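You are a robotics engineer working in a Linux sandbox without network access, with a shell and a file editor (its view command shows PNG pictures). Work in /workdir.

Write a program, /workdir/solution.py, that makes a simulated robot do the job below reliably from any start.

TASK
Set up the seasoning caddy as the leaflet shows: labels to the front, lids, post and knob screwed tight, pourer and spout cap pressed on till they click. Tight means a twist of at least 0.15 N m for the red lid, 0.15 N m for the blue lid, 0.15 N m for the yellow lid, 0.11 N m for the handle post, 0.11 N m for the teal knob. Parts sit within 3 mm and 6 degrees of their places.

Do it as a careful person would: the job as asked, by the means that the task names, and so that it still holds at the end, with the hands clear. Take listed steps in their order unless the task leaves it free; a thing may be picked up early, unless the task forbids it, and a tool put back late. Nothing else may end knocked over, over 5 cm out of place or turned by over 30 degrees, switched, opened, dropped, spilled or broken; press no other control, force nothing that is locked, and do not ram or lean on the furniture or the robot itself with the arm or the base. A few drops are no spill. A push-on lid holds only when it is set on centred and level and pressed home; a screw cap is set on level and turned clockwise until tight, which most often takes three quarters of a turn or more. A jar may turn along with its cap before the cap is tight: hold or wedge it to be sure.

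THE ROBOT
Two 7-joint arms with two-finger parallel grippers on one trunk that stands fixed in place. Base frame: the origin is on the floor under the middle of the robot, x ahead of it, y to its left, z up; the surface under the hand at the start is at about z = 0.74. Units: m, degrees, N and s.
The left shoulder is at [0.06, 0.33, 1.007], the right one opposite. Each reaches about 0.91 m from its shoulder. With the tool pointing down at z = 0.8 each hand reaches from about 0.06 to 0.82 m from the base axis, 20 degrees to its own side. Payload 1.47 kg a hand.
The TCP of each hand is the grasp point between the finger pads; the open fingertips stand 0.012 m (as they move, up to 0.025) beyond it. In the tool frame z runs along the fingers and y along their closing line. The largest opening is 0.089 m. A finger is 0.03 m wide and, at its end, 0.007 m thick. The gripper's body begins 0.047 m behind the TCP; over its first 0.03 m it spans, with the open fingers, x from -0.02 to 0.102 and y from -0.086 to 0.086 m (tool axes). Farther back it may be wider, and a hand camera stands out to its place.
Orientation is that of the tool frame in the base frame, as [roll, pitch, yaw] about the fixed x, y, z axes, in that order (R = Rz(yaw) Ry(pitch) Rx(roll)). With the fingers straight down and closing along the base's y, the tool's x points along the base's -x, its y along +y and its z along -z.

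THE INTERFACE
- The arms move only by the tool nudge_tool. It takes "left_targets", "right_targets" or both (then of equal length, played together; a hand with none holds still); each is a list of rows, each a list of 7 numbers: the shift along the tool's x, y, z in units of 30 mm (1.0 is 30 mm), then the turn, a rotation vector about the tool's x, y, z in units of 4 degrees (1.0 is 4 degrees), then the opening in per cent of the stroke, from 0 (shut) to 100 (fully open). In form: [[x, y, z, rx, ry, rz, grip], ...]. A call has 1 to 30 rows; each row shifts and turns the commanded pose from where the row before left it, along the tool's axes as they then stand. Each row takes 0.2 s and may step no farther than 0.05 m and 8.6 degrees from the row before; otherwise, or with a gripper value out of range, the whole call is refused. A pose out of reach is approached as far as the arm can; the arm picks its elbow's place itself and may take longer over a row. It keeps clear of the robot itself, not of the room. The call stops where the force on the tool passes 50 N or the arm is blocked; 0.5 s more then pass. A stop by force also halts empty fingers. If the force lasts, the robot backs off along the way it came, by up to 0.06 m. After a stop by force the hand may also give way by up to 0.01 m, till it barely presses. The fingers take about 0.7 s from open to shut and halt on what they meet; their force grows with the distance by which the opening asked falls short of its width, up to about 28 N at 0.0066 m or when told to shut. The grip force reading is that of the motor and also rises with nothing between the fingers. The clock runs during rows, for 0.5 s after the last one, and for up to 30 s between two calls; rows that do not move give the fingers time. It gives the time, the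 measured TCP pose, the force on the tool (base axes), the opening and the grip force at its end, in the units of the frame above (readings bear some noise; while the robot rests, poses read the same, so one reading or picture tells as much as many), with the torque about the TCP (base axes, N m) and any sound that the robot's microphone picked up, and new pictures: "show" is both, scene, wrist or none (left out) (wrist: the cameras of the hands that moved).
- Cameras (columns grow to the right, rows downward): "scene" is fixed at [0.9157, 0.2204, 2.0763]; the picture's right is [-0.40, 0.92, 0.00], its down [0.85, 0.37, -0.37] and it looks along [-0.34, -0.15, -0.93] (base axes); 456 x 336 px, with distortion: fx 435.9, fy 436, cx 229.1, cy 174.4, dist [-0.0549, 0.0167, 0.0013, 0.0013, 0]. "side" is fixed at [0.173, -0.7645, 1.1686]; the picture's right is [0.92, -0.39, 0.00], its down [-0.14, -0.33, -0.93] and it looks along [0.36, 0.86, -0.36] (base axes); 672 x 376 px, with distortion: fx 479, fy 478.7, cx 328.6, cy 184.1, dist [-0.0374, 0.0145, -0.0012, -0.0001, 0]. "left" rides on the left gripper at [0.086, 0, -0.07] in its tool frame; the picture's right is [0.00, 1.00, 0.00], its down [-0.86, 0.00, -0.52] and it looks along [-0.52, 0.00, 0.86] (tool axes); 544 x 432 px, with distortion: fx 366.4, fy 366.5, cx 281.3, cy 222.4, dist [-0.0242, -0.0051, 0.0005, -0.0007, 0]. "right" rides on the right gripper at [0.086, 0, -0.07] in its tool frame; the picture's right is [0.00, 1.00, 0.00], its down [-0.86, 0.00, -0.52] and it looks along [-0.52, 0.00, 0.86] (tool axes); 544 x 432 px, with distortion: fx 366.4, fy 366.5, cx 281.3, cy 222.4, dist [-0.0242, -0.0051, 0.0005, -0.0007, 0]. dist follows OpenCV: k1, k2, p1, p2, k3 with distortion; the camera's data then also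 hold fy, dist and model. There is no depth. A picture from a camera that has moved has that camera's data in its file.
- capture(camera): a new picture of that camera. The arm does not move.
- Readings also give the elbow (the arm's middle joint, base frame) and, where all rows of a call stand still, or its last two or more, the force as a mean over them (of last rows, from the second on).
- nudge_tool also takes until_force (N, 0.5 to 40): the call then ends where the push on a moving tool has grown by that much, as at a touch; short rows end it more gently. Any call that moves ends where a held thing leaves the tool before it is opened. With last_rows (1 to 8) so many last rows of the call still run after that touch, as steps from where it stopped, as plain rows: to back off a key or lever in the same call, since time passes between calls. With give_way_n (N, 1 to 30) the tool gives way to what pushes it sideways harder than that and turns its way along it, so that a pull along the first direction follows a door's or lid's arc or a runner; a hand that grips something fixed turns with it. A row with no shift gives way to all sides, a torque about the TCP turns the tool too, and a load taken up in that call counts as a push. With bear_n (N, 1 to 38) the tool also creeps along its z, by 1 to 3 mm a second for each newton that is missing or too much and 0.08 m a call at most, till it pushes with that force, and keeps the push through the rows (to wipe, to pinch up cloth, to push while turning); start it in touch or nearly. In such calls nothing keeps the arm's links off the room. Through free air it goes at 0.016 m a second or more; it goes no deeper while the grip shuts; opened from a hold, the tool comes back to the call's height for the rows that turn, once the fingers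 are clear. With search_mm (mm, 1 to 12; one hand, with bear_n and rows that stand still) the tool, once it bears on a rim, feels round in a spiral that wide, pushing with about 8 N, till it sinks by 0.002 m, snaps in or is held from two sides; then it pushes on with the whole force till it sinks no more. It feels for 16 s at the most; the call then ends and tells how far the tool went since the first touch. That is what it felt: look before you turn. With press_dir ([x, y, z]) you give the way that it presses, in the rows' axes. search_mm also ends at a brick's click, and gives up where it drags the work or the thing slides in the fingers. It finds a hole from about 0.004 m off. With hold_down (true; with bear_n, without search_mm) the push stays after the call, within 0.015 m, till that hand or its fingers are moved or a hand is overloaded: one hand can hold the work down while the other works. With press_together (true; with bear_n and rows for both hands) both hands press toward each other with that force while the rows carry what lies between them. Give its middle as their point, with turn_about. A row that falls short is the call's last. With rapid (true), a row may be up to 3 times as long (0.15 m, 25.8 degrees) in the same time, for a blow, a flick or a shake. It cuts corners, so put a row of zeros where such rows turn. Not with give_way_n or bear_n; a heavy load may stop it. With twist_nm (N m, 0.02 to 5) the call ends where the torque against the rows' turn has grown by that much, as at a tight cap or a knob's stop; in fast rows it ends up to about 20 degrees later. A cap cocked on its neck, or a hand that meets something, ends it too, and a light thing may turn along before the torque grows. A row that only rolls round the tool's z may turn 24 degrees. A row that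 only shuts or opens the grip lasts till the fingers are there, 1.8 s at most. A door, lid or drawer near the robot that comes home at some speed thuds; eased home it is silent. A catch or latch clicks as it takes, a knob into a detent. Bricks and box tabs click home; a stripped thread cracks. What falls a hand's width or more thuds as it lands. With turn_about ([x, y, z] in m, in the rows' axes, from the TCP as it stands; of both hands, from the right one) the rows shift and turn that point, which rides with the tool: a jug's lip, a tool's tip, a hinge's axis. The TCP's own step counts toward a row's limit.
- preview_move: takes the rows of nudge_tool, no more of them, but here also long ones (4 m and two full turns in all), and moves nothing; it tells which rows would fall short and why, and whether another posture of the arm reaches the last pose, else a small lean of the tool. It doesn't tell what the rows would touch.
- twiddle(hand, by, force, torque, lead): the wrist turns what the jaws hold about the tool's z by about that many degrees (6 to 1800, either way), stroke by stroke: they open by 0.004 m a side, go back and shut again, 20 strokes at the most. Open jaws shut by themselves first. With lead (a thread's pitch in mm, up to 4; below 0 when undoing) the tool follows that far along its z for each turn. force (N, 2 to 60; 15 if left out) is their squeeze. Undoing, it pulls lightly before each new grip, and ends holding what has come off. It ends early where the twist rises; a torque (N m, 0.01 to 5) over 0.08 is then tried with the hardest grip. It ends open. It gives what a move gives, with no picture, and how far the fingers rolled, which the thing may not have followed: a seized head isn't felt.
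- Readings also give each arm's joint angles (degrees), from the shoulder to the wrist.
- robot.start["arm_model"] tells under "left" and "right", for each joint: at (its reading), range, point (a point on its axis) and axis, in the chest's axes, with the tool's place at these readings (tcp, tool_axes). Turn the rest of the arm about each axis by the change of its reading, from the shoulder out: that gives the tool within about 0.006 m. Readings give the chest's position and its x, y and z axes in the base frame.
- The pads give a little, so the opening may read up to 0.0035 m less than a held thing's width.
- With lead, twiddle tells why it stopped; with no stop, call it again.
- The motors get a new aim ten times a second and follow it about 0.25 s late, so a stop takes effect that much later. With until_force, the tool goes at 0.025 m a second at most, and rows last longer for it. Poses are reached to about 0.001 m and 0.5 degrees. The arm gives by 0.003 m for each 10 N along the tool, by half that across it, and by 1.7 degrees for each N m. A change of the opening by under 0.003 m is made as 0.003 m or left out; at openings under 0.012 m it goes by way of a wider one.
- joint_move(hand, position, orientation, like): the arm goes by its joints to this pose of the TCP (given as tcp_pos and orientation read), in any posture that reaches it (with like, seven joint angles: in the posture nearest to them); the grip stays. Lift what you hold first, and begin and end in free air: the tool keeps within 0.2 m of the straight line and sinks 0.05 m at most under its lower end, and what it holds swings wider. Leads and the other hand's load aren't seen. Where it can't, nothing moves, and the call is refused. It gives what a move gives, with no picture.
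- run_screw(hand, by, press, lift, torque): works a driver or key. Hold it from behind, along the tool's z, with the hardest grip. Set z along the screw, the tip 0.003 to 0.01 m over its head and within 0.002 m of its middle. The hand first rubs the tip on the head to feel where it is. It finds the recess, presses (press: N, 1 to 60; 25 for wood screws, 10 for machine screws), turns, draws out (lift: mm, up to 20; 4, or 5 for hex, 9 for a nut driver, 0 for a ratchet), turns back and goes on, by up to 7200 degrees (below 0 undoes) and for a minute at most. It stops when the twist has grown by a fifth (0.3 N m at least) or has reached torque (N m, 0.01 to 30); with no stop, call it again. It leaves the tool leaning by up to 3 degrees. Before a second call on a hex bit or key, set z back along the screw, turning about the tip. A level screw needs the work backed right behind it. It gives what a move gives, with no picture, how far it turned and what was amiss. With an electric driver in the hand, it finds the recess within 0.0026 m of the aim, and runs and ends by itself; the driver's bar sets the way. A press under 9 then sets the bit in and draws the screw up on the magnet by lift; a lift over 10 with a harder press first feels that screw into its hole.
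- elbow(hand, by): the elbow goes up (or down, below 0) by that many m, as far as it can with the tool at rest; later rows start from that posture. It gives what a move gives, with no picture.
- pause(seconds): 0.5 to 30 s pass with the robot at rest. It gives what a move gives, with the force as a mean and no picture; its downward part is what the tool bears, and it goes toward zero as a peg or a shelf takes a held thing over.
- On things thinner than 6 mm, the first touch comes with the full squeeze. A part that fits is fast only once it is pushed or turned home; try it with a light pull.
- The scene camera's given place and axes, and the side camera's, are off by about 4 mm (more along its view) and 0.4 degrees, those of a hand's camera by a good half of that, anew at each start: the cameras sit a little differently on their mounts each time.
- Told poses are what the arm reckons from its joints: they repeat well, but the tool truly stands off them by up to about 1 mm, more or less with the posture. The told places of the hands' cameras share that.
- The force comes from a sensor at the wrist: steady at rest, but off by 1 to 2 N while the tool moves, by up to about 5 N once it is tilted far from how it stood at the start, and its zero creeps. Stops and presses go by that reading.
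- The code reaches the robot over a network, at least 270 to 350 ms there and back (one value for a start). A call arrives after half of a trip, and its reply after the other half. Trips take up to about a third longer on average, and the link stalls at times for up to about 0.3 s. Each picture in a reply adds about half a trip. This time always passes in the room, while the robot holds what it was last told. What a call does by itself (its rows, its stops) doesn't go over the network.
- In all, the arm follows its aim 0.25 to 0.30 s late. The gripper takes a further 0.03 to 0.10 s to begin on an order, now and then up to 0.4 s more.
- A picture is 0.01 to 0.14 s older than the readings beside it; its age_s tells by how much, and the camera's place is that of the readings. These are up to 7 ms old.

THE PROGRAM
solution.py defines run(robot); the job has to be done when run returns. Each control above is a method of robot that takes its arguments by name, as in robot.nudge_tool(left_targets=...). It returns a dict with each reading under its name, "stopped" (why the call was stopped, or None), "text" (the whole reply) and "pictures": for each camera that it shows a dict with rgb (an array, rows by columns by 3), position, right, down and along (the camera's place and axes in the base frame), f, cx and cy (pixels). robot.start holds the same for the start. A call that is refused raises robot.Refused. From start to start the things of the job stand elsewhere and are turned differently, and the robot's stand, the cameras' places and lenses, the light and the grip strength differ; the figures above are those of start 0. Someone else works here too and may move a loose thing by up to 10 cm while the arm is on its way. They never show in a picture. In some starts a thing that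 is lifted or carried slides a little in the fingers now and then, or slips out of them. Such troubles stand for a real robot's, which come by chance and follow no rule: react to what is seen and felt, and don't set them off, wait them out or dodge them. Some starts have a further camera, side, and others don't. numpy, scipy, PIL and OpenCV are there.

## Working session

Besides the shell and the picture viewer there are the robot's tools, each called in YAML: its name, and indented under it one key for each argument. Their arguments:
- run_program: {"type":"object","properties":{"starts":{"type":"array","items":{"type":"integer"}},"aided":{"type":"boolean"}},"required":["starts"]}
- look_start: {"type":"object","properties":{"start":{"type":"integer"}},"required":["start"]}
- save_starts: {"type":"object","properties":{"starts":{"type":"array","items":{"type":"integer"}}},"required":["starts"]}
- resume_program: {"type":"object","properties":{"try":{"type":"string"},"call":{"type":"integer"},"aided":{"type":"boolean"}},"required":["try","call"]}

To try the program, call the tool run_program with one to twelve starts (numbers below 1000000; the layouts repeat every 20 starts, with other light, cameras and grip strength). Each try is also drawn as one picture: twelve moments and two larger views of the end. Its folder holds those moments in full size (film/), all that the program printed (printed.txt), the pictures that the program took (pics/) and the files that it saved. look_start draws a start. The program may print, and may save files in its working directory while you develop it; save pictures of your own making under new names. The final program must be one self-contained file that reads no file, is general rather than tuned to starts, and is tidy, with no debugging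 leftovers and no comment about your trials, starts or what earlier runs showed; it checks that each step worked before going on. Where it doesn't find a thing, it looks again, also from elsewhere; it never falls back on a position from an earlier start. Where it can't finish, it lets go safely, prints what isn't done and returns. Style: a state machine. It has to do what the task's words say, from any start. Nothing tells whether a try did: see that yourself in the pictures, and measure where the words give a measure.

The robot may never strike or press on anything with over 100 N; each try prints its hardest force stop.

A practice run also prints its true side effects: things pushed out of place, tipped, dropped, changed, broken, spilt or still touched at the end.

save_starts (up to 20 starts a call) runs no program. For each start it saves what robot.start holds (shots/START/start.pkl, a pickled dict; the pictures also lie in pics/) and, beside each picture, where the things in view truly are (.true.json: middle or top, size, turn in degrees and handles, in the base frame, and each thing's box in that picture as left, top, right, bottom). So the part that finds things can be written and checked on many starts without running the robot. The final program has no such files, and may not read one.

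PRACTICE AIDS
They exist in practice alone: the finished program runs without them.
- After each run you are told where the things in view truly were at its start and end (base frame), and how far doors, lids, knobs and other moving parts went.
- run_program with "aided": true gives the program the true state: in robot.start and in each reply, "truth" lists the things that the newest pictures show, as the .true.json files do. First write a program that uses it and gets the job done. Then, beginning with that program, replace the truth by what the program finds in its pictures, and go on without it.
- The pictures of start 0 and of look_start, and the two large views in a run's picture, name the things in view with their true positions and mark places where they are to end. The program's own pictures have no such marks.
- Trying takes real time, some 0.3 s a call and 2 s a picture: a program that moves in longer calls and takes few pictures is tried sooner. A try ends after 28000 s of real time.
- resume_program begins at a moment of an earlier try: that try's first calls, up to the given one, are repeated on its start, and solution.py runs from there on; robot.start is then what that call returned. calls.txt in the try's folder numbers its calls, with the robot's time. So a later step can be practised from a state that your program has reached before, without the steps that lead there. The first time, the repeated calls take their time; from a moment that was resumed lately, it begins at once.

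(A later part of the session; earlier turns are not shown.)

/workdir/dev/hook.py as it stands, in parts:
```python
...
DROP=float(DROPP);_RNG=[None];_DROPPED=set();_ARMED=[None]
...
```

run_program:
  starts: [60,61,62,63,64,65,66,67,68,69,70,79]
  aided: true

```text
start 60: the program ran to its end; ended at 1778 s after 720 calls; force stops 0; side effects: none; picture: runs/030_start60/film.png
truly, at the start (base frame, m): bamboo caddy base middle [0.631, 0.003, 0.769], turned -91.0 degrees; garlic shaker middle [0.404, 0.266, 0.783], turned 2.0 degrees; sifter top middle [0.494, 0.294, 0.748], turned -67.0 degrees; salt shaker middle [0.53, 0.221, 0.783], turned 51.0 degrees; sifter top middle [0.521, -0.037, 0.748], turned 5.0 degrees; pepper shaker middle [0.502, 0.423, 0.783], turned -24.0 degrees; sifter top middle [0.461, -0.206, 0.748], turned -143.0 degrees; oyster sauce cruet middle [0.629, 0.253, 0.796], turned -1.0 degrees; teal spice spoon middle [0.521, -0.386, 0.802], turned -115.0 degrees; red lid middle [0.454, -0.076, 0.752], turned -128.0 degrees; blue lid middle [0.444, -0.001, 0.752], turned -115.0 degrees; yellow lid middle [0.472, 0.101, 0.752], turned 63.0 degrees; green pourer middle [0.585, -0.201, 0.759], turned 55.0 degrees; black spout cap middle [0.515, -0.174, 0.751], turned -69.0 degrees; handle post middle [0.535, -0.123, 0.811], turned -72.0 degrees; teal knob middle [0.58, -0.268, 0.757], turned 10.0 degrees
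truly, at the end (base frame, m): bamboo caddy base middle [0.631, 0.003, 0.769], turned -91.0 degrees; garlic shaker middle [0.634, 0.128, 0.793], turned -94.0 degrees; sifter top middle [0.633, 0.128, 0.836], turned -100.0 degrees; salt shaker middle [0.632, 0.058, 0.793], turned -94.0 degrees; sifter top middle [0.63, -0.051, 0.836], turned 0.0 degrees; pepper shaker middle [0.63, -0.052, 0.793], turned -94.0 degrees; sifter top middle [0.632, 0.058, 0.836], turned 154.0 degrees; oyster sauce cruet middle [0.629, -0.122, 0.806], turned -91.0 degrees; teal spice spoon middle [0.583, -0.3, 0.745], turned -113.0 degrees; red lid middle [0.634, 0.128, 0.836], turned 37.0 degrees; blue lid middle [0.632, 0.058, 0.836], turned 78.0 degrees; yellow lid middle [0.63, -0.052, 0.836], turned -44.0 degrees; green pourer middle [0.629, -0.122, 0.869], turned 52.0 degrees; black spout cap middle [0.629, -0.122, 0.885], turned -100.0 degrees; handle post middle [0.651, 0.003, 0.841], turned -103.0 degrees; teal knob middle [0.651, 0.003, 0.917], turned -22.0 degrees
DROPPED pourer call 382 h 0.15
Trouble in 'carry': test drop
DROPPED spoon call 561 h 0.09
Trouble in 'carry': test drop
Trouble in 'feel_in': the spoon doesn't go into the caddy
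Trouble in 'feel_in': the spoon doesn't go into the caddy
Trouble in 'feel_in': the spoon doesn't go into the caddy
Trouble in 'feel_in': the spoon doesn't go into the caddy
Trouble in 'feel_in': the spoon doesn't go into the caddy
Trouble in 'feel_in': the spoon doesn't go into the caddy
Trouble in 'feel_in': the spoon doesn't go into the caddy
Trouble in 'feel_in': the spoon doesn't go into the caddy
Trouble in 'feel_in': the spoon doesn't go into the caddy
SKIP spoon on the caddy call 717
The caddy is set up.

start 61: the program ran to its end; ended at 4186 s after 1654 calls; force stops 0; side effects: none; picture: runs/030_start61/film.png
truly, at the start (base frame, m): bamboo caddy base middle [0.498, 0.049, 0.769], turned 93.0 degrees; garlic shaker middle [0.307, 0.164, 0.783], turned 80.0 degrees; sifter top middle [0.647, 0.263, 0.748], turned -164.0 degrees; salt shaker middle [0.413, 0.351, 0.783], turned -154.0 degrees; sifter top middle [0.608, 0.128, 0.748], turned 142.0 degrees; pepper shaker middle [0.388, 0.152, 0.783], turned -106.0 degrees; sifter top middle [0.3, -0.237, 0.748], turned 111.0 degrees; oyster sauce cruet middle [0.328, 0.359, 0.796], turned 159.0 degrees; teal spice spoon middle [0.319, -0.316, 0.802], turned -71.0 degrees; red lid middle [0.462, -0.207, 0.752], turned 5.0 degrees; blue lid middle [0.333, 0.005, 0.752], turned -66.0 degrees; yellow lid middle [0.344, 0.079, 0.752], turned -73.0 degrees; green pourer middle [0.409, -0.146, 0.759], turned -94.0 degrees; black spout cap middle [0.403, -0.1, 0.751], turned -104.0 degrees; handle post middle [0.603, -0.223, 0.811], turned -73.0 degrees; teal knob middle [0.365, -0.226, 0.757], turned -113.0 degrees
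truly, at the end (base frame, m): bamboo caddy base middle [0.498, 0.05, 0.769], turned 93.0 degrees; garlic shaker middle [0.393, 0.052, 0.763], turned 149.0 degrees; sifter top middle [0.501, -0.005, 0.836], turned 136.0 degrees; salt shaker middle [0.501, -0.005, 0.793], turned 91.0 degrees; sifter top middle [0.496, 0.104, 0.836], turned 114.0 degrees; pepper shaker middle [0.496, 0.104, 0.793], turned 91.0 degrees; sifter top middle [0.3, -0.237, 0.748], turned 111.0 degrees; oyster sauce cruet middle [0.492, 0.174, 0.806], turned 93.0 degrees; teal spice spoon middle [0.369, -0.15, 0.745], turned -87.0 degrees; red lid middle [0.464, -0.207, 0.752], turned 6.0 degrees; blue lid middle [0.501, -0.005, 0.836], turned 107.0 degrees; yellow lid middle [0.496, 0.104, 0.836], turned -171.0 degrees; green pourer middle [0.492, 0.174, 0.869], turned -31.0 degrees; black spout cap middle [0.469, 0.071, 0.779], turned 25.0 degrees; handle post middle [0.478, 0.049, 0.841], turned 89.0 degrees; teal knob middle [0.428, -0.077, 0.759], turned -77.0 degrees
DROPPED pepper call 76 h 0.08
Trouble in 'carry': test drop
DROPPED garlic call 175 h 0.10
Trouble in 'carry': test drop
Trouble in 'plan': no way to take the garlic to its place
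Trouble in 'plan': no way to take the garlic to its place
Trouble in 'plan': no way to take the garlic to its place
Trouble in 'plan': no way to take the garlic to its place
Trouble in 'plan': no way to take the garlic to its place
Trouble in 'plan': no way to take the garlic to its place
Trouble in 'plan': no way to take the garlic to its place
Trouble in 'plan': no way to take the garlic to its place
Trouble in 'plan': no way to take the garlic to its place
SKIP garlic on the caddy call 462
Trouble in 'plan': no way to take the blue lid to its place
DROPPED cap call 679 h 0.18
Trouble in 'carry': test drop
Trouble in 'grasp': the fingers don't have the cap by its width
Trouble in 'grasp': the fingers don't have the cap by its width
Trouble in 'grasp': the fingers don't have the cap by its width
Trouble in 'grasp': the fingers don't have the cap by its width
Trouble in 'grasp': the fingers don't have the cap by its width
SKIP cap on the pourer call 1070
DROPPED post call 1090 h 0.08
Trouble in 'carry': test drop
Trouble in 'feel_in': the post doesn't go into the caddy
Trouble in 'feel_in': the post doesn't go into the caddy
DROPPED knob call 1335 h 0.23
Trouble in 'carry': test drop
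Trouble in 'plan': no way to take the knob to its place
Trouble in 'plan': no way to take the knob to its place
Trouble in 'plan': no way to take the knob to its place
Trouble in 'plan': no way to take the knob to its place
Trouble in 'plan': no way to take the knob to its place
Trouble in 'plan': no way to take the knob to its place
Trouble in 'plan': no way to take the knob to its place
Trouble in 'plan': no way to take the knob to its place
SKIP knob on the post call 1464
DROPPED spoon call 1485 h 0.17
Trouble in 'carry': test drop
Trouble in 'plan': no way to take the spoon to its place
Trouble in 'plan': no way to take the spoon to its place
Trouble in 'plan': no way to take the spoon to its place
Trouble in 'plan': no way to take the spoon to its place
Trouble in 'plan': no way to take the spoon to its place
Trouble in 'plan': no way to take the spoon to its place
Trouble in 'plan': no way to take the spoon to its place
Trouble in 'plan': no way to take the spoon to its place
SKIP spoon on the caddy call 1650
The caddy is set up.

start 62: the program ran to its end; ended at 3878 s after 1564 calls; force stops 0; side effects: none; picture: runs/030_start62/film.png
truly, at the start (base frame, m): bamboo caddy base middle [0.656, -0.044, 0.769], turned -91.0 degrees; garlic shaker middle [0.616, 0.2, 0.783], turned -138.0 degrees; sifter top middle [0.554, -0.01, 0.748], turned 88.0 degrees; salt shaker middle [0.518, 0.298, 0.783], turned -62.0 degrees; sifter top middle [0.352, -0.038, 0.748], turned -75.0 degrees; pepper shaker middle [0.445, 0.385, 0.783], turned 156.0 degrees; sifter top middle [0.542, 0.121, 0.748], turned 5.0 degrees; oyster sauce cruet middle [0.735, 0.331, 0.796], turned 48.0 degrees; teal spice spoon middle [0.481, -0.313, 0.802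], turned -95.0 degrees; red lid middle [0.412, -0.04, 0.752], turned -90.0 degrees; blue lid middle [0.486, 0.005, 0.752], turned -118.0 degrees; yellow lid middle [0.466, 0.125, 0.752], turned -65.0 degrees; green pourer middle [0.517, -0.151, 0.759], turned 160.0 degrees; black spout cap middle [0.548, -0.069, 0.749], turned 10.0 degrees; handle post middle [0.626, -0.277, 0.811], turned -75.0 degrees; teal knob middle [0.45, -0.23, 0.757], turned -79.0 degrees
truly, at the end (base frame, m): bamboo caddy base middle [0.656, -0.044, 0.769], turned -91.0 degrees; garlic shaker middle [0.658, 0.081, 0.793], turned -91.0 degrees; sifter top middle [0.658, 0.011, 0.836], turned 117.0 degrees; salt shaker middle [0.658, 0.011, 0.793], turned -91.0 degrees; sifter top middle [0.655, -0.099, 0.836], turned -49.0 degrees; pepper shaker middle [0.655, -0.099, 0.793], turned -93.0 degrees; sifter top middle [0.658, 0.08, 0.836], turned 36.0 degrees; oyster sauce cruet middle [0.655, -0.168, 0.806], turned -91.0 degrees; teal spice spoon middle [0.585, -0.234, 0.746], turned 108.0 degrees; red lid middle [0.391, -0.114, 0.752], turned 38.0 degrees; blue lid middle [0.538, 0.019, 0.762], turned -40.0 degrees; yellow lid middle [0.655, -0.099, 0.836], turned 97.0 degrees; green pourer middle [0.655, -0.168, 0.869], turned 158.0 degrees; black spout cap middle [0.655, -0.168, 0.885], turned -71.0 degrees; handle post middle [0.676, -0.044, 0.841], turned -76.0 degrees; teal knob middle [0.432, -0.188, 0.757], turned -111.0 degrees
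DROPPED sifter call 226 h 0.14
Trouble in 'carry': test drop
DROPPED blue lid call 293 h 0.14
Trouble in 'carry': test drop
DROPPED red lid call 325 h 0.14
Trouble in 'carry': test drop
Trouble in 'plan': no way to take the red lid to its place
Trouble in 'plan': no way to take the blue lid to its place
Trouble in 'plan': no way to take the red lid to its place
Trouble in 'plan': no way to take the blue lid to its place
Trouble in 'plan': no way to take the red lid to its place
Trouble in 'plan': no way to take the blue lid to its place
Trouble in 'plan': no way to take the red lid to its place
Trouble in 'plan': no way to take the red lid to its place
Trouble in 'plan': no way to take the red lid to its place
Trouble in 'plan': no way to take the red lid to its place
Trouble in 'plan': no way to take the red lid to its place
SKIP blue lid on the salt call 1071
Trouble in 'plan': no way to take the red lid to its place
SKIP red lid on the garlic call 1085
DROPPED cap call 1147 h 0.05
Trouble in 'carry': test drop
DROPPED knob call 1251 h 0.22
Trouble in 'carry': test drop
Trouble in 'plan': no way to take the knob to its place
Trouble in 'plan': no way to take the knob to its place
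Trouble in 'plan': no way to take the knob to its place
Trouble in 'plan': no way to take the knob to its place
Trouble in 'plan': no way to take the knob to its place
Trouble in 'plan': no way to take the knob to its place
Trouble in 'plan': no way to take the knob to its place
Trouble in 'plan': no way to take the knob to its place
Trouble in 'plan': no way to take the knob to its place
SKIP knob on the post call 1397
DROPPED spoon call 1418 h 0.14
Trouble in 'carry': test drop
Trouble in 'plan': no way to take the spoon to its place
Trouble in 'plan': no way to take the spoon to its place
Trouble in 'plan': no way to take the spoon to its place
Trouble in 'plan': no way to take the spoon to its place
Trouble in 'plan': no way to take the spoon to its place
Trouble in 'plan': no way to take the spoon to its place
Trouble in 'plan': no way to take the spoon to its place
Trouble in 'plan': no way to take the spoon to its place
Trouble in 'plan': no way to take the spoon to its place
SKIP spoon on the caddy call 1561
The caddy is set up.

start 63: the program ran to its end; ended at 2371 s after 908 calls; force stops 0; side effects: none; picture: runs/030_start63/film.png
truly, at the start (base frame, m): bamboo caddy base middle [0.529, 0.061, 0.769], turned -83.0 degrees; garlic shaker middle [0.322, 0.423, 0.783], turned -124.0 degrees; sifter top middle [0.589, 0.275, 0.748], turned 102.0 degrees; salt shaker middle [0.406, 0.132, 0.783], turned -93.0 degrees; sifter top middle [0.354, -0.158, 0.748], turned -123.0 degrees; pepper shaker middle [0.37, 0.33, 0.783], turned 119.0 degrees; sifter top middle [0.459, 0.272, 0.748], turned 155.0 degrees; oyster sauce cruet middle [0.529, 0.39, 0.796], turned -81.0 degrees; teal spice spoon middle [0.304, -0.303, 0.802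], turned -83.0 degrees; red lid middle [0.299, -0.006, 0.752], turned -117.0 degrees; blue lid middle [0.304, 0.104, 0.752], turned -92.0 degrees; yellow lid middle [0.297, 0.192, 0.752], turned -22.0 degrees; green pourer middle [0.406, -0.034, 0.759], turned -117.0 degrees; black spout cap middle [0.453, -0.198, 0.751], turned -123.0 degrees; handle post middle [0.541, -0.137, 0.811], turned -111.0 degrees; teal knob middle [0.537, -0.258, 0.757], turned -82.0 degrees
truly, at the end (base frame, m): bamboo caddy base middle [0.529, 0.061, 0.769], turned -83.0 degrees; garlic shaker middle [0.514, 0.185, 0.793], turned -85.0 degrees; sifter top middle [0.522, 0.116, 0.836], turned 77.0 degrees; salt shaker middle [0.522, 0.116, 0.793], turned -85.0 degrees; sifter top middle [0.535, 0.006, 0.836], turned -88.0 degrees; pepper shaker middle [0.536, 0.007, 0.793], turned -85.0 degrees; sifter top middle [0.514, 0.185, 0.836], turned 145.0 degrees; oyster sauce cruet middle [0.545, -0.062, 0.806], turned -83.0 degrees; teal spice spoon middle [0.439, 0.109, 0.745], turned 21.0 degrees; red lid middle [0.514, 0.185, 0.836], turned 115.0 degrees; blue lid middle [0.522, 0.116, 0.836], turned 50.0 degrees; yellow lid middle [0.536, 0.007, 0.836], turned -180.0 degrees; green pourer middle [0.545, -0.062, 0.869], turned -142.0 degrees; black spout cap middle [0.545, -0.062, 0.885], turned -118.0 degrees; handle post middle [0.549, 0.064, 0.841], turned -73.0 degrees; teal knob middle [0.648, 0.04, 0.757], turned -110.0 degrees
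DROPPED sifter call 195 h 0.13
Trouble in 'carry': test drop
DROPPED sifter call 235 h 0.13
Trouble in 'carry': test drop
DROPPED knob call 553 h 0.21
Trouble in 'carry': test drop
Trouble in 'plan': no way to take the knob to its place
Trouble in 'plan': no way to take the knob to its place
Trouble in 'plan': no way to take the knob to its place
Trouble in 'plan': no way to take the knob to its place
Trouble in 'plan': no way to take the knob to its place
Trouble in 'plan': no way to take the knob to its place
Trouble in 'plan': no way to take the knob to its place
Trouble in 'plan': no way to take the knob to its place
Trouble in 'plan': no way to take the knob to its place
SKIP knob on the post call 703
DROPPED spoon call 727 h 0.10
Trouble in 'carry': test drop
The spoon sits the wrong way, so it is taken out again.
Trouble in 'check': the spoon isn't on the caddy
Trouble in 'plan': no way to take the spoon to its place
Trouble in 'plan': no way to take the spoon to its place
Trouble in 'plan': no way to take the spoon to its place
Trouble in 'plan': no way to take the spoon to its place
Trouble in 'plan': no way to take the spoon to its place
SKIP spoon on the caddy call 905
The caddy is set up.

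start 64: the program ran to its end; ended at 2965 s after 1149 calls; force stops 0; side effects: none; picture: runs/030_start64/film.png
truly, at the start (base frame, m): bamboo caddy base middle [0.61, 0.126, 0.769], turned 91.0 degrees; garlic shaker middle [0.439, 0.348, 0.783], turned -12.0 degrees; sifter top middle [0.543, -0.154, 0.748], turned -85.0 degrees; salt shaker middle [0.65, 0.408, 0.783], turned 82.0 degrees; sifter top middle [0.476, -0.009, 0.748], turned 38.0 degrees; pepper shaker middle [0.564, 0.366, 0.783], turned 17.0 degrees; sifter top middle [0.501, 0.092, 0.748], turned -10.0 degrees; oyster sauce cruet middle [0.391, 0.218, 0.796], turned -33.0 degrees; teal spice spoon middle [0.504, -0.274, 0.802], turned -115.0 degrees; red lid middle [0.44, -0.087, 0.752], turned -68.0 degrees; blue lid middle [0.433, 0.059, 0.752], turned -88.0 degrees; yellow lid middle [0.394, 0.143, 0.752], turned -109.0 degrees; green pourer middle [0.504, -0.078, 0.759], turned -76.0 degrees; black spout cap middle [0.347, -0.12, 0.751], turned -77.0 degrees; handle post middle [0.654, -0.151, 0.811], turned -122.0 degrees; teal knob middle [0.415, -0.18, 0.757], turned -68.0 degrees
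truly, at the end (base frame, m): bamboo caddy base middle [0.61, 0.126, 0.769], turned 91.0 degrees; garlic shaker middle [0.611, 0.001, 0.793], turned 88.0 degrees; sifter top middle [0.576, -0.058, 0.749], turned -179.0 degrees; salt shaker middle [0.61, 0.071, 0.793], turned 88.0 degrees; sifter top middle [0.611, 0.071, 0.836], turned 37.0 degrees; pepper shaker middle [0.609, 0.181, 0.793], turned 88.0 degrees; sifter top middle [0.611, 0.001, 0.836], turned 75.0 degrees; oyster sauce cruet middle [0.607, 0.25, 0.806], turned 90.0 degrees; teal spice spoon middle [0.643, 0.127, 0.827], turned 90.0 degrees; red lid middle [0.611, 0.001, 0.836], turned 68.0 degrees; blue lid middle [0.61, 0.071, 0.836], turned 55.0 degrees; yellow lid middle [0.609, 0.181, 0.836], turned 69.0 degrees; green pourer middle [0.537, -0.018, 0.756], turned 1.0 degrees; black spout cap middle [0.347, -0.12, 0.751], turned -77.0 degrees; handle post middle [0.59, 0.126, 0.841], turned -151.0 degrees; teal knob middle [0.59, 0.126, 0.917], turned -7.0 degrees
DROPPED cruet call 97 h 0.14
Trouble in 'carry': test drop
DROPPED salt call 211 h 0.07
Trouble in 'carry': test drop
DROPPED sifter call 504 h 0.13
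Trouble in 'carry': test drop
Trouble in 'plan': no way to take the sifter to its place
Trouble in 'plan': no way to take the sifter to its place
Trouble in 'plan': no way to take the sifter to its place
Trouble in 'plan': no way to take the sifter to its place
Trouble in 'plan': no way to take the sifter to its place
Trouble in 'plan': no way to take the sifter to its place
Trouble in 'plan': no way to take the sifter to its place
Trouble in 'plan': no way to take the sifter to its place
Trouble in 'plan': no way to take the sifter to its place
SKIP sifter on the pepper call 647
DROPPED blue lid call 664 h 0.14
Trouble in 'carry': test drop
DROPPED pourer call 874 h 0.15
Trouble in 'carry': test drop
Trouble in 'grasp': the fingers don't have the pourer by its width
Trouble in 'grasp': the fingers don't have the pourer by its width
Trouble in 'plan': no way to take the pourer to its place
Trouble in 'plan': no way to take the pourer to its place
Trouble in 'plan': no way to take the pourer to its place
Trouble in 'plan': no way to take the pourer to its place
Trouble in 'plan': no way to take the pourer to its place
Trouble in 'plan': no way to take the pourer to its place
Trouble in 'plan': no way to take the pourer to its place
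SKIP pourer on the cruet call 1030
The caddy is set up.

start 65: the program ran to its end; ended at 1605 s after 632 calls; force stops 0; side effects: none; picture: runs/030_start65/film.png
truly, at the start (base frame, m): bamboo caddy base middle [0.586, 0.134, 0.769], turned -90.0 degrees; garlic shaker middle [0.454, 0.466, 0.783], turned 11.0 degrees; sifter top middle [0.672, 0.436, 0.748], turned -85.0 degrees; salt shaker middle [0.587, 0.432, 0.783], turned 20.0 degrees; sifter top middle [0.487, 0.283, 0.748], turned -134.0 degrees; pepper shaker middle [0.688, 0.079, 0.783], turned 161.0 degrees; sifter top middle [0.676, -0.069, 0.748], turned -27.0 degrees; oyster sauce cruet middle [0.396, 0.321, 0.796], turned 77.0 degrees; teal spice spoon middle [0.488, -0.255, 0.802], turned -82.0 degrees; red lid middle [0.428, 0.031, 0.752], turned -63.0 degrees; blue lid middle [0.403, 0.104, 0.752], turned -107.0 degrees; yellow lid middle [0.438, 0.209, 0.752], turned -125.0 degrees; green pourer middle [0.519, -0.085, 0.759], turned -52.0 degrees; black spout cap middle [0.432, -0.034, 0.751], turned -106.0 degrees; handle post middle [0.687, -0.015, 0.811], turned -88.0 degrees; teal knob middle [0.405, -0.109, 0.757], turned -13.0 degrees
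truly, at the end (base frame, m): bamboo caddy base middle [0.587, 0.135, 0.769], turned -90.0 degrees; garlic shaker middle [0.587, 0.26, 0.793], turned -92.0 degrees; sifter top middle [0.587, 0.26, 0.836], turned -122.0 degrees; salt shaker middle [0.587, 0.19, 0.793], turned -93.0 degrees; sifter top middle [0.587, 0.19, 0.836], turned -167.0 degrees; pepper shaker middle [0.586, 0.08, 0.793], turned -92.0 degrees; sifter top middle [0.586, 0.08, 0.836], turned -60.0 degrees; oyster sauce cruet middle [0.587, 0.01, 0.806], turned -90.0 degrees; teal spice spoon middle [0.553, 0.135, 0.827], turned -90.0 degrees; red lid middle [0.587, 0.26, 0.836], turned 130.0 degrees; blue lid middle [0.587, 0.19, 0.836], turned 57.0 degrees; yellow lid middle [0.586, 0.08, 0.836], turned 40.0 degrees; green pourer middle [0.587, 0.01, 0.869], turned -47.0 degrees; black spout cap middle [0.587, 0.01, 0.885], turned -134.0 degrees; handle post middle [0.607, 0.135, 0.841], turned 32.0 degrees; teal knob middle [0.607, 0.135, 0.917], turned -13.0 degrees
DROPPED sifter call 162 h 0.13
Trouble in 'carry': test drop
DROPPED pourer call 388 h 0.15
Trouble in 'carry': test drop
The caddy is set up.

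start 66: the program ran to its end; ended at 2614 s after 1051 calls; force stops 0; side effects: none; picture: runs/030_start66/film.png
truly, at the start (base frame, m): bamboo caddy base middle [0.637, 0.047, 0.769], turned -87.0 degrees; garlic shaker middle [0.485, 0.132, 0.783], turned 5.0 degrees; sifter top middle [0.528, -0.069, 0.748], turned -141.0 degrees; salt shaker middle [0.524, 0.295, 0.783], turned -177.0 degrees; sifter top middle [0.704, 0.284, 0.748], turned -172.0 degrees; pepper shaker middle [0.456, 0.233, 0.783], turned 3.0 degrees; sifter top middle [0.369, 0.206, 0.748], turned -112.0 degrees; oyster sauce cruet middle [0.697, 0.375, 0.796], turned 26.0 degrees; teal spice spoon middle [0.559, -0.352, 0.802], turned -76.0 degrees; red lid middle [0.453, -0.058, 0.752], turned 57.0 degrees; blue lid middle [0.43, 0.019, 0.752], turned -106.0 degrees; yellow lid middle [0.397, 0.122, 0.752], turned -153.0 degrees; green pourer middle [0.501, -0.197, 0.759], turned -80.0 degrees; black spout cap middle [0.407, -0.152, 0.751], turned -117.0 degrees; handle post middle [0.678, -0.254, 0.811], turned -120.0 degrees; teal knob middle [0.578, -0.224, 0.757], turned 24.0 degrees
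truly, at the end (base frame, m): bamboo caddy base middle [0.637, 0.048, 0.769], turned -87.0 degrees; garlic shaker middle [0.631, 0.173, 0.793], turned -89.0 degrees; sifter top middle [0.64, -0.007, 0.836], turned -145.0 degrees; salt shaker middle [0.635, 0.102, 0.793], turned -87.0 degrees; sifter top middle [0.635, 0.102, 0.836], turned -44.0 degrees; pepper shaker middle [0.64, -0.007, 0.793], turned -89.0 degrees; sifter top middle [0.631, 0.173, 0.836], turned -83.0 degrees; oyster sauce cruet middle [0.644, -0.076, 0.806], turned -87.0 degrees; teal spice spoon middle [0.611, -0.289, 0.746], turned 102.0 degrees; red lid middle [0.631, 0.173, 0.836], turned -104.0 degrees; blue lid middle [0.44, -0.011, 0.752], turned -71.0 degrees; yellow lid middle [0.64, -0.007, 0.836], turned -46.0 degrees; green pourer middle [0.644, -0.076, 0.869], turned -46.0 degrees; black spout cap middle [0.644, -0.076, 0.885], turned -12.0 degrees; handle post middle [0.657, 0.049, 0.841], turned -135.0 degrees; teal knob middle [0.657, 0.049, 0.917], turned 148.0 degrees
DROPPED pepper call 122 h 0.07
Trouble in 'carry': test drop
DROPPED sifter call 245 h 0.13
Trouble in 'carry': test drop
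DROPPED blue lid call 357 h 0.14
Trouble in 'carry': test drop
Trouble in 'feel_in': the blue lid doesn't go into the salt
Trouble in 'feel_in': the blue lid doesn't go into the salt
Trouble in 'plan': no way to take the blue lid to its place
Trouble in 'plan': no way to take the blue lid to its place
Trouble in 'plan': no way to take the blue lid to its place
Trouble in 'plan': no way to take the blue lid to its place
Trouble in 'plan': no way to take the blue lid to its place
Trouble in 'plan': no way to take the blue lid to its place
SKIP blue lid on the salt call 587
DROPPED cap call 652 h 0.19
Trouble in 'carry': test drop
DROPPED post call 749 h 0.09
Trouble in 'carry': test drop
DROPPED spoon call 906 h 0.09
Trouble in 'carry': test drop
Trouble in 'plan': no way to take the spoon to its place
Trouble in 'plan': no way to take the spoon to its place
Trouble in 'plan': no way to take the spoon to its place
Trouble in 'plan': no way to take the spoon to its place
Trouble in 'plan': no way to take the spoon to its place
Trouble in 'plan': no way to take the spoon to its place
Trouble in 'plan': no way to take the spoon to its place
Trouble in 'plan': no way to take the spoon to its place
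Trouble in 'plan': no way to take the spoon to its place
SKIP spoon on the caddy call 1048
The caddy is set up.

start 67: the program ran to its end; ended at 3149 s after 1317 calls; force stops 0; side effects: none; picture: runs/030_start67/film.png
truly, at the start (base frame, m): bamboo caddy base middle [0.595, -0.013, 0.769], turned -100.0 degrees; garlic shaker middle [0.348, 0.385, 0.783], turned 156.0 degrees; sifter top middle [0.467, 0.075, 0.748], turned -13.0 degrees; salt shaker middle [0.438, 0.436, 0.783], turned -166.0 degrees; sifter top middle [0.339, -0.2, 0.748], turned -30.0 degrees; pepper shaker middle [0.399, 0.244, 0.783], turned -179.0 degrees; sifter top middle [0.357, -0.384, 0.748], turned 59.0 degrees; oyster sauce cruet middle [0.512, 0.246, 0.796], turned 89.0 degrees; teal spice spoon middle [0.365, -0.299, 0.802], turned -77.0 degrees; red lid middle [0.372, -0.061, 0.752], turned -124.0 degrees; blue lid middle [0.397, 0.044, 0.752], turned -91.0 degrees; yellow lid middle [0.368, 0.153, 0.752], turned -80.0 degrees; green pourer middle [0.435, -0.146, 0.759], turned -96.0 degrees; black spout cap middle [0.437, -0.05, 0.751], turned -116.0 degrees; handle post middle [0.573, -0.241, 0.811], turned -101.0 degrees; teal knob middle [0.461, -0.26, 0.757], turned -70.0 degrees
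truly, at the end (base frame, m): bamboo caddy base middle [0.594, -0.013, 0.769], turned -100.0 degrees; garlic shaker middle [0.616, 0.11, 0.793], turned -102.0 degrees; sifter top middle [0.604, 0.041, 0.836], turned -31.0 degrees; salt shaker middle [0.604, 0.041, 0.793], turned -102.0 degrees; sifter top middle [0.495, -0.133, 0.749], turned -84.0 degrees; pepper shaker middle [0.585, -0.067, 0.793], turned -102.0 degrees; sifter top middle [0.357, -0.384, 0.748], turned 59.0 degrees; oyster sauce cruet middle [0.574, -0.136, 0.806], turned -100.0 degrees; teal spice spoon middle [0.563, -0.01, 0.827], turned -100.0 degrees; red lid middle [0.616, 0.11, 0.836], turned 74.0 degrees; blue lid middle [0.604, 0.041, 0.836], turned 124.0 degrees; yellow lid middle [0.585, -0.067, 0.836], turned 27.0 degrees; green pourer middle [0.574, -0.136, 0.869], turned -75.0 degrees; black spout cap middle [0.574, -0.136, 0.885], turned -132.0 degrees; handle post middle [0.614, -0.016, 0.841], turned -51.0 degrees; teal knob middle [0.614, -0.016, 0.917], turned -109.0 degrees
DROPPED pepper call 77 h 0.10
Trouble in 'carry': test drop
DROPPED garlic call 230 h 0.11
Trouble in 'carry': test drop
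DROPPED sifter call 346 h 0.16
Trouble in 'carry': test drop
Trouble in 'approach': the fingers met something on their way down to the sifter
Trouble in 'plan': no way to take the sifter to its place
Trouble in 'plan': no way to take the sifter to its place
Trouble in 'plan': no way to take the sifter to its place
Trouble in 'plan': no way to take the sifter to its place
Trouble in 'plan': no way to take the sifter to its place
Trouble in 'plan': no way to take the sifter to its place
Trouble in 'plan': no way to take the sifter to its place
Trouble in 'plan': no way to take the sifter to its place
Trouble in 'plan': no way to take the sifter to its place
Trouble in 'plan': no way to take the sifter to its place
Trouble in 'plan': no way to take the sifter to its place
Trouble in 'plan': no way to take the sifter to its place
Trouble in 'plan': no way to take the sifter to its place
Trouble in 'plan': no way to take the sifter to its place
Trouble in 'plan': no way to take the sifter to its place
Trouble in 'plan': no way to take the sifter to its place
Trouble in 'plan': no way to take the sifter to its place
Trouble in 'plan': no way to take the sifter to its place
SKIP sifter on the pepper call 620
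SKIP sifter on the garlic call 620
Trouble in 'check': the spoon isn't on the caddy
SKIP spoon on the caddy call 1314
The caddy is set up.

start 68: the program ran to its end; ended at 2620 s after 1069 calls; force stops 7, the hardest at 62 N; side effects: caddy post was dropped, not set down; caddy garlic was dropped, not set down; caddy salt was dropped, not set down; picture: runs/030_start68/film.png
truly, at the start (base frame, m): bamboo caddy base middle [0.482, 0.093, 0.769], turned -98.0 degrees; garlic shaker middle [0.333, 0.46, 0.783], turned -110.0 degrees; sifter top middle [0.334, -0.023, 0.748], turned 90.0 degrees; salt shaker middle [0.515, 0.474, 0.783], turned 122.0 degrees; sifter top middle [0.517, -0.276, 0.748], turned -85.0 degrees; pepper shaker middle [0.375, 0.382, 0.783], turned 163.0 degrees; sifter top middle [0.464, -0.187, 0.748], turned 78.0 degrees; oyster sauce cruet middle [0.5, 0.323, 0.796], turned 18.0 degrees; teal spice spoon middle [0.324, -0.307, 0.802], turned -120.0 degrees; red lid middle [0.342, 0.11, 0.752], turned -66.0 degrees; blue lid middle [0.274, 0.017, 0.752], turned -81.0 degrees; yellow lid middle [0.352, 0.194, 0.752], turned -89.0 degrees; green pourer middle [0.355, -0.128, 0.759], turned -105.0 degrees; black spout cap middle [0.378, -0.208, 0.751], turned -126.0 degrees; handle post middle [0.54, -0.224, 0.811], turned -109.0 degrees; teal knob middle [0.296, -0.199, 0.757], turned -90.0 degrees
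truly, at the end (base frame, m): bamboo caddy base middle [0.482, 0.093, 0.769], turned -98.0 degrees; garlic shaker middle [0.42, -0.111, 0.783], turned -98.0 degrees; sifter top middle [0.474, 0.039, 0.836], turned 176.0 degrees; salt shaker middle [0.492, 0.231, 0.793], turned -125.0 degrees; sifter top middle [0.517, -0.276, 0.748], turned -85.0 degrees; pepper shaker middle [0.474, 0.039, 0.793], turned -101.0 degrees; sifter top middle [0.464, -0.187, 0.748], turned 78.0 degrees; oyster sauce cruet middle [0.465, -0.03, 0.806], turned -98.0 degrees; teal spice spoon middle [0.398, 0.053, 0.745], turned -5.0 degrees; red lid middle [0.342, 0.11, 0.752], turned -66.0 degrees; blue lid middle [0.274, 0.017, 0.752], turned -81.0 degrees; yellow lid middle [0.474, 0.039, 0.836], turned 69.0 degrees; green pourer middle [0.465, -0.03, 0.869], turned -113.0 degrees; black spout cap middle [0.465, -0.03, 0.885], turned -74.0 degrees; handle post middle [0.502, 0.09, 0.841], turned -61.0 degrees; teal knob middle [0.502, 0.09, 0.917], turned -39.0 degrees
DROPPED garlic call 77 h 0.14
Trouble in 'carry': test drop
DROPPED salt call 116 h 0.18
Trouble in 'carry': test drop
Trouble in 'plan': no way to take the garlic to its place
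Trouble in 'approach': the hand fell short of its aim
Trouble in 'inspect': stopped in row 10 (left hand): the force on the tool passed its limit at 62 N (the readings are from after the stop); the commanded pose is now the measured one
Trouble in 'inspect': stopped in row 10 (left hand): the force on the tool passed its limit at 60 N (the readings are from after the stop); the commanded pose is now the measured one
Trouble in 'feel_in': the garlic doesn't go into the caddy
Trouble in 'feel_in': the garlic doesn't go into the caddy
Trouble in 'inspect': stopped in row 10 (left hand): the force on the tool passed its limit at 62 N (the readings are from after the stop); the commanded pose is now the measured one
Trouble in 'inspect': stopped in row 10 (left hand): the force on the tool passed its limit at 54 N (the readings are from after the stop); the commanded pose is now the measured one
Trouble in 'inspect': stopped in row 10 (left hand): the force on the tool passed its limit at 62 N (the readings are from after the stop); the commanded pose is now the measured one
Trouble in 'inspect': stopped in row 10 (left hand): the force on the tool passed its limit at 60 N (the readings are from after the stop); the commanded pose is now the measured one
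Trouble in 'inspect': stopped in row 10 (left hand): the force on the tool passed its limit at 61 N (the readings are from after the stop); the commanded pose is now the measured one
Trouble in 'feel_in': the garlic doesn't go into the caddy
SKIP garlic on the caddy call 558
SKIP salt on the caddy call 558
DROPPED sifter call 576 h 0.13
Trouble in 'carry': test drop
DROPPED post call 768 h 0.14
Trouble in 'carry': test drop
DROPPED spoon call 877 h 0.18
Trouble in 'carry': test drop
Trouble in 'check': the spoon isn't on the caddy
Trouble in 'plan': no way to take the spoon to its place
Trouble in 'plan': no way to take the spoon to its place
Trouble in 'plan': no way to take the spoon to its place
Trouble in 'plan': no way to take the spoon to its place
Trouble in 'plan': no way to take the spoon to its place
Trouble in 'plan': no way to take the spoon to its place
Trouble in 'plan': no way to take the spoon to its place
Trouble in 'plan': no way to take the spoon to its place
SKIP spoon on the caddy call 1063
The caddy is set up.

start 69: the program ran to its end; ended at 2275 s after 855 calls; force stops 0; side effects: none; picture: runs/030_start69/film.png
truly, at the start (base frame, m): bamboo caddy base middle [0.483, 0.079, 0.769], turned -77.0 degrees; garlic shaker middle [0.257, 0.34, 0.783], turned -12.0 degrees; sifter top middle [0.245, 0.444, 0.748], turned -163.0 degrees; salt shaker middle [0.528, 0.48, 0.783], turned 68.0 degrees; sifter top middle [0.335, 0.058, 0.748], turned -83.0 degrees; pepper shaker middle [0.279, 0.259, 0.783], turned -141.0 degrees; sifter top middle [0.257, -0.199, 0.748], turned -169.0 degrees; oyster sauce cruet middle [0.357, 0.333, 0.796], turned 164.0 degrees; teal spice spoon middle [0.338, -0.278, 0.802],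 turned -75.0 degrees; red lid middle [0.274, -0.027, 0.752], turned -96.0 degrees; blue lid middle [0.264, 0.036, 0.752], turned -84.0 degrees; yellow lid middle [0.33, 0.18, 0.752], turned 161.0 degrees; green pourer middle [0.359, -0.05, 0.759], turned -112.0 degrees; black spout cap middle [0.294, -0.111, 0.749], turned 83.0 degrees; handle post middle [0.505, -0.191, 0.811], turned -72.0 degrees; teal knob middle [0.347, -0.168, 0.757], turned 30.0 degrees
truly, at the end (base frame, m): bamboo caddy base middle [0.482, 0.079, 0.769], turned -77.0 degrees; garlic shaker middle [0.455, 0.201, 0.793], turned -80.0 degrees; sifter top middle [0.456, 0.2, 0.836], turned -175.0 degrees; salt shaker middle [0.47, 0.132, 0.793], turned -80.0 degrees; sifter top middle [0.47, 0.132, 0.836], turned -72.0 degrees; pepper shaker middle [0.494, 0.025, 0.793], turned -80.0 degrees; sifter top middle [0.494, 0.025, 0.836], turned -128.0 degrees; oyster sauce cruet middle [0.51, -0.043, 0.806], turned -77.0 degrees; teal spice spoon middle [0.479, -0.165, 0.745], turned -83.0 degrees; red lid middle [0.455, 0.201, 0.836], turned 137.0 degrees; blue lid middle [0.47, 0.132, 0.836], turned 64.0 degrees; yellow lid middle [0.494, 0.025, 0.836], turned -83.0 degrees; green pourer middle [0.51, -0.043, 0.869], turned -124.0 degrees; black spout cap middle [0.51, -0.043, 0.885], turned -45.0 degrees; handle post middle [0.502, 0.083, 0.841], turned -59.0 degrees; teal knob middle [0.431, -0.198, 0.757], turned 90.0 degrees
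DROPPED garlic call 81 h 0.15
Trouble in 'carry': test drop
Trouble in 'grasp': stopped in row 8 (left hand): the held thing left the tool; the commanded pose is now the measured one
DROPPED knob call 546 h 0.21
Trouble in 'carry': test drop
Trouble in 'plan': no way to take the knob to its place
Trouble in 'plan': no way to take the knob to its place
Trouble in 'plan': no way to take the knob to its place
Trouble in 'plan': no way to take the knob to its place
Trouble in 'plan': no way to take the knob to its place
Trouble in 'plan': no way to take the knob to its place
Trouble in 'plan': no way to take the knob to its place
Trouble in 'plan': no way to take the knob to its place
Trouble in 'plan': no way to take the knob to its place
SKIP knob on the post call 687
DROPPED spoon call 708 h 0.10
Trouble in 'carry': test drop
Trouble in 'plan': no way to take the spoon to its place
Trouble in 'plan': no way to take the spoon to its place
Trouble in 'plan': no way to take the spoon to its place
Trouble in 'plan': no way to take the spoon to its place
Trouble in 'plan': no way to take the spoon to its place
Trouble in 'plan': no way to take the spoon to its place
Trouble in 'plan': no way to take the spoon to its place
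Trouble in 'plan': no way to take the spoon to its place
Trouble in 'plan': no way to take the spoon to its place
SKIP spoon on the caddy call 850
The caddy is set up.

start 70: the program ran to its end; ended at 2557 s after 1120 calls; force stops 0; side effects: caddy pourer on the floor; picture: runs/030_start70/film.png
truly, at the start (base frame, m): bamboo caddy base middle [0.465, 0.088, 0.769], turned 81.0 degrees; garlic shaker middle [0.585, 0.378, 0.783], turned -30.0 degrees; sifter top middle [0.475, 0.332, 0.748], turned 129.0 degrees; salt shaker middle [0.25, 0.233, 0.783], turned 56.0 degrees; sifter top middle [0.447, -0.161, 0.748], turned 137.0 degrees; pepper shaker middle [0.329, 0.223, 0.783], turned -82.0 degrees; sifter top middle [0.627, -0.18, 0.748], turned 100.0 degrees; oyster sauce cruet middle [0.293, 0.394, 0.796], turned -174.0 degrees; teal spice spoon middle [0.29, -0.299, 0.802], turned -111.0 degrees; red lid middle [0.266, -0.079, 0.752], turned -104.0 degrees; blue lid middle [0.292, 0.063, 0.752], turned 66.0 degrees; yellow lid middle [0.249, 0.157, 0.752], turned -162.0 degrees; green pourer middle [0.344, -0.071, 0.759], turned -118.0 degrees; black spout cap middle [0.284, -0.134, 0.751], turned -120.0 degrees; handle post middle [0.539, -0.158, 0.811], turned -61.0 degrees; teal knob middle [0.444, -0.247, 0.757], turned 147.0 degrees
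truly, at the end (base frame, m): bamboo caddy base middle [0.465, 0.088, 0.769], turned 81.0 degrees; garlic shaker middle [0.446, -0.036, 0.793], turned 79.0 degrees; sifter top middle [0.473, 0.142, 0.836], turned 39.0 degrees; salt shaker middle [0.456, 0.033, 0.793], turned 79.0 degrees; sifter top middle [0.446, -0.035, 0.836], turned 158.0 degrees; pepper shaker middle [0.473, 0.142, 0.793], turned 79.0 degrees; sifter top middle [0.456, 0.033, 0.836], turned 145.0 degrees; oyster sauce cruet middle [0.484, 0.211, 0.806], turned 82.0 degrees; teal spice spoon middle [0.498, 0.083, 0.827], turned 82.0 degrees; red lid middle [0.446, -0.036, 0.836], turned 51.0 degrees; blue lid middle [0.456, 0.033, 0.836], turned -106.0 degrees; yellow lid middle [0.473, 0.142, 0.836], turned 11.0 degrees; green pourer middle [0.106, -0.363, 0.019], turned -63.0 degrees; black spout cap middle [0.284, -0.134, 0.751], turned -120.0 degrees; handle post middle [0.445, 0.091, 0.841], turned -10.0 degrees; teal knob middle [0.445, 0.091, 0.917], turned 138.0 degrees
Trouble in 'carry': stopped in row 6 (left hand): the held thing left the tool; the commanded pose is now the measured one
DROPPED sifter call 302 h 0.15
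Trouble in 'carry': test drop
DROPPED yellow lid call 470 h 0.16
Trouble in 'carry': test drop
DROPPED pourer call 545 h 0.15
Trouble in 'carry': test drop
Trouble in 'grasp': the fingers don't have the pourer by its width
SKIP pourer on the cruet call 1000
The caddy is set up.

start 79: the program ran to its end; ended at 2918 s after 1134 calls; force stops 1, the hardest at 50 N; side effects: none; picture: runs/030_start79/film.png
truly, at the start (base frame, m): bamboo caddy base middle [0.495, 0.085, 0.769], turned 89.0 degrees; garlic shaker middle [0.292, 0.269, 0.783], turned 85.0 degrees; sifter top middle [0.357, 0.207, 0.748], turned -151.0 degrees; salt shaker middle [0.231, 0.342, 0.783], turned -58.0 degrees; sifter top middle [0.33, 0.36, 0.748], turned 76.0 degrees; pepper shaker middle [0.529, 0.337, 0.783], turned -84.0 degrees; sifter top middle [0.375, -0.011, 0.748], turned 1.0 degrees; oyster sauce cruet middle [0.406, 0.31, 0.796], turned -58.0 degrees; teal spice spoon middle [0.39, -0.295, 0.802], turned -67.0 degrees; red lid middle [0.277, 0.051, 0.752], turned -79.0 degrees; blue lid middle [0.3, 0.122, 0.752], turned -91.0 degrees; yellow lid middle [0.282, 0.203, 0.752], turned -87.0 degrees; green pourer middle [0.37, -0.074, 0.759], turned -68.0 degrees; black spout cap middle [0.33, 0.041, 0.751], turned -115.0 degrees; handle post middle [0.43, -0.184, 0.811], turned -58.0 degrees; teal knob middle [0.269, -0.11, 0.757], turned -85.0 degrees
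truly, at the end (base frame, m): bamboo caddy base middle [0.495, 0.085, 0.769], turned 89.0 degrees; garlic shaker middle [0.492, -0.04, 0.793], turned 86.0 degrees; sifter top middle [0.496, 0.14, 0.836], turned -155.0 degrees; salt shaker middle [0.494, 0.03, 0.793], turned 86.0 degrees; sifter top middle [0.704, 0.514, 0.749], turned 140.0 degrees; pepper shaker middle [0.496, 0.14, 0.793], turned 86.0 degrees; sifter top middle [0.492, -0.04, 0.836], turned -28.0 degrees; oyster sauce cruet middle [0.498, 0.21, 0.806], turned 89.0 degrees; teal spice spoon middle [0.359, 0.01, 0.747], turned 174.0 degrees; red lid middle [0.492, -0.04, 0.836], turned 86.0 degrees; blue lid middle [0.494, 0.03, 0.836], turned 27.0 degrees; yellow lid middle [0.496, 0.14, 0.836], turned 48.0 degrees; green pourer middle [0.498, 0.21, 0.869], turned -39.0 degrees; black spout cap middle [0.498, 0.21, 0.885], turned -113.0 degrees; handle post middle [0.475, 0.085, 0.841], turned 1.0 degrees; teal knob middle [0.324, -0.071, 0.757], turned -27.0 degrees
DROPPED garlic call 173 h 0.15
Trouble in 'carry': test drop
DROPPED sifter call 316 h 0.15
Trouble in 'carry': test drop
Trouble in 'grasp': the fingers don't have the sifter by its width
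Trouble in 'grasp': the fingers don't have the sifter by its width
Trouble in 'plan': no way to take the sifter to its place
Trouble in 'plan': no way to take the sifter to its place
Trouble in 'plan': no way to take the sifter to its place
Trouble in 'plan': no way to take the sifter to its place
Trouble in 'plan': no way to take the sifter to its place
SKIP sifter on the salt call 459
DROPPED blue lid call 476 h 0.14
Trouble in 'carry': test drop
DROPPED red lid call 550 h 0.14
Trouble in 'carry': test drop
DROPPED knob call 774 h 0.20
Trouble in 'carry': test drop
Trouble in 'plan': no way to take the knob to its place
Trouble in 'plan': no way to take the knob to its place
Trouble in 'plan': no way to take the knob to its place
Trouble in 'plan': no way to take the knob to its place
Trouble in 'plan': no way to take the knob to its place
Trouble in 'plan': no way to take the knob to its place
Trouble in 'plan': no way to take the knob to its place
Trouble in 'plan': no way to take the knob to its place
Trouble in 'plan': no way to take the knob to its place
SKIP knob on the post call 919
DROPPED spoon call 944 h 0.15
Trouble in 'carry': test drop
Trouble in 'plan': no way to take the spoon to its place
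Trouble in 'plan': no way to take the spoon to its place
Trouble in 'plan': no way to take the spoon to its place
Trouble in 'plan': no way to take the spoon to its place
Trouble in 'plan': no way to take the spoon to its place
Trouble in 'plan': no way to take the spoon to its place
SKIP spoon on the caddy call 1130
The caddy is set up.
```

```bash
cd /workdir; ls -d runs/030* | wc -l
n=$(grep -n "isn't on the caddy" runs/030_start67/log.txt | head -1 | cut -d: -f1); sed -n "$((n-28)),$((n+14))p" runs/030_start67/log.txt | cut -c1-170
```

```text
12
 861   2296     twiddle {'by': 1080} the twist at the wrist rose to the torque asked for ['fingers rolled: 285.0'] z 0.9311 op 0.0612 F [ 0. -0. -0.] Mz 0.01
 861   2296 tighten knob right
 865   2302     torques [0.01 0.57]
 865   2302 tick_off knob right
 865   2302 PRINT Done: knob on the post.
 865   2302 choose  right
 865   2302 inspect spoon right
 870   2312 plan spoon right
 870   2312 approach spoon right tilt 0 yaw -167 q [-29. -34.  33. 153.  21.  59. 155.]
 874   2324     refit spoon 0.54 shown 0.20 moved [0.2 0.9] err [ 0.5 -0.5 -0.2] tilt 0.0/0.0 dyaw -0.2
 875   2326     MISS [-0.9 -0.8 -0.1]
 877   2328     refit spoon 0.57 shown 0.24 moved [-0.2 -0.1] err [ 0.3 -0.5 -0.2] tilt 0.0/0.0 dyaw -0.2
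 877   2328     refit spoon 0.56 shown 0.24 moved [-0.  0.] err [ 0.3 -0.5 -0.2] tilt 0.0/0.0 dyaw -0.2
 879   2333     nudge_tool {'until_force': 4.0}  [] z 0.8606 op 0.0456 F [ 0. -0. -0.] Mz 0.01
 879   2333     MISS [0.3 1.2 0.9]
 879   2333 grasp spoon right
 883   2339     hold off 1.9 x -0.2 z 115.8 err [ 0.4 -0.1  0.2] tilt 1.1/0.0 dyaw -0.2
 883   2339 carry spoon right
 885   2348     joint_move {}  ['miss 16'] z 0.9438 op 0.0276 F [-0. -0.  0.] Mz 0.00
 886   2350 seat spoon right tilt 1 yaw 170 q [  32.   25.    1.   87.    1.   67. -138.]
 887   2351     hold off 1.2 x 0.3 z 115.8 err [ 0.2  0.1 -0.2] tilt 0.7/1.0 dyaw 0.2
 887   2351     refit caddy 0.70 shown 0.69 moved [ 1.7 -0.9] err [ 2.   0.1 -0.3] tilt 0.0/0.0 dyaw 0.2
 889   2358     nudge_tool {'until_force': 5}  [] z 0.8856 op 0.0276 F [-1. -1.  4.] Mz 0.02
 889   2358     MISS [0.2 0.1 2.8]
 889   2358 settle spoon right
 891   2362     MISS [-0.4  1.1 -3. ]
 892   2363 check spoon right
 897   2373     refit caddy 0.73 shown 0.66 moved [-1.7 -1.2] err [ 0.3 -1.1 -0.3] tilt 0.0/0.0 dyaw 0.1
 897   2373 PRINT Trouble in 'check': the spoon isn't on the caddy
 897   2373 recover spoon right
 898   2374 choose spoon right
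 898   2374 search spoon right
 910   2396     refit caddy 0.50 shown 1.24 moved [0.2 1.6] err [ 0.4  0.5 -0.3] tilt 0.0/0.0 dyaw 0.0
 910   2396 choose spoon right
 910   2396 search spoon right
 914   2410     MISS [-0.5 -1.3 -0.8]
 953   2471     joint_move {}  ['miss 6'] z 1.0689 op 0.0888 F [ 0. -0. -0.] Mz 0.03
 963   2489     refit caddy 0.60 shown 2.90 moved [-0.6 -0.3] err [-0.2  0.1 -0.3] tilt 0.0/0.0 dyaw 0.3
 963   2489 choose spoon right
 963   2489 search spoon right
 973   2516     MISS [ 0.1 -1.4 -0.3]
 974   2517     MISS [0.3 0.7 1. ]
 983   2530     MISS [ 0.9  0.5 -0.6]
```

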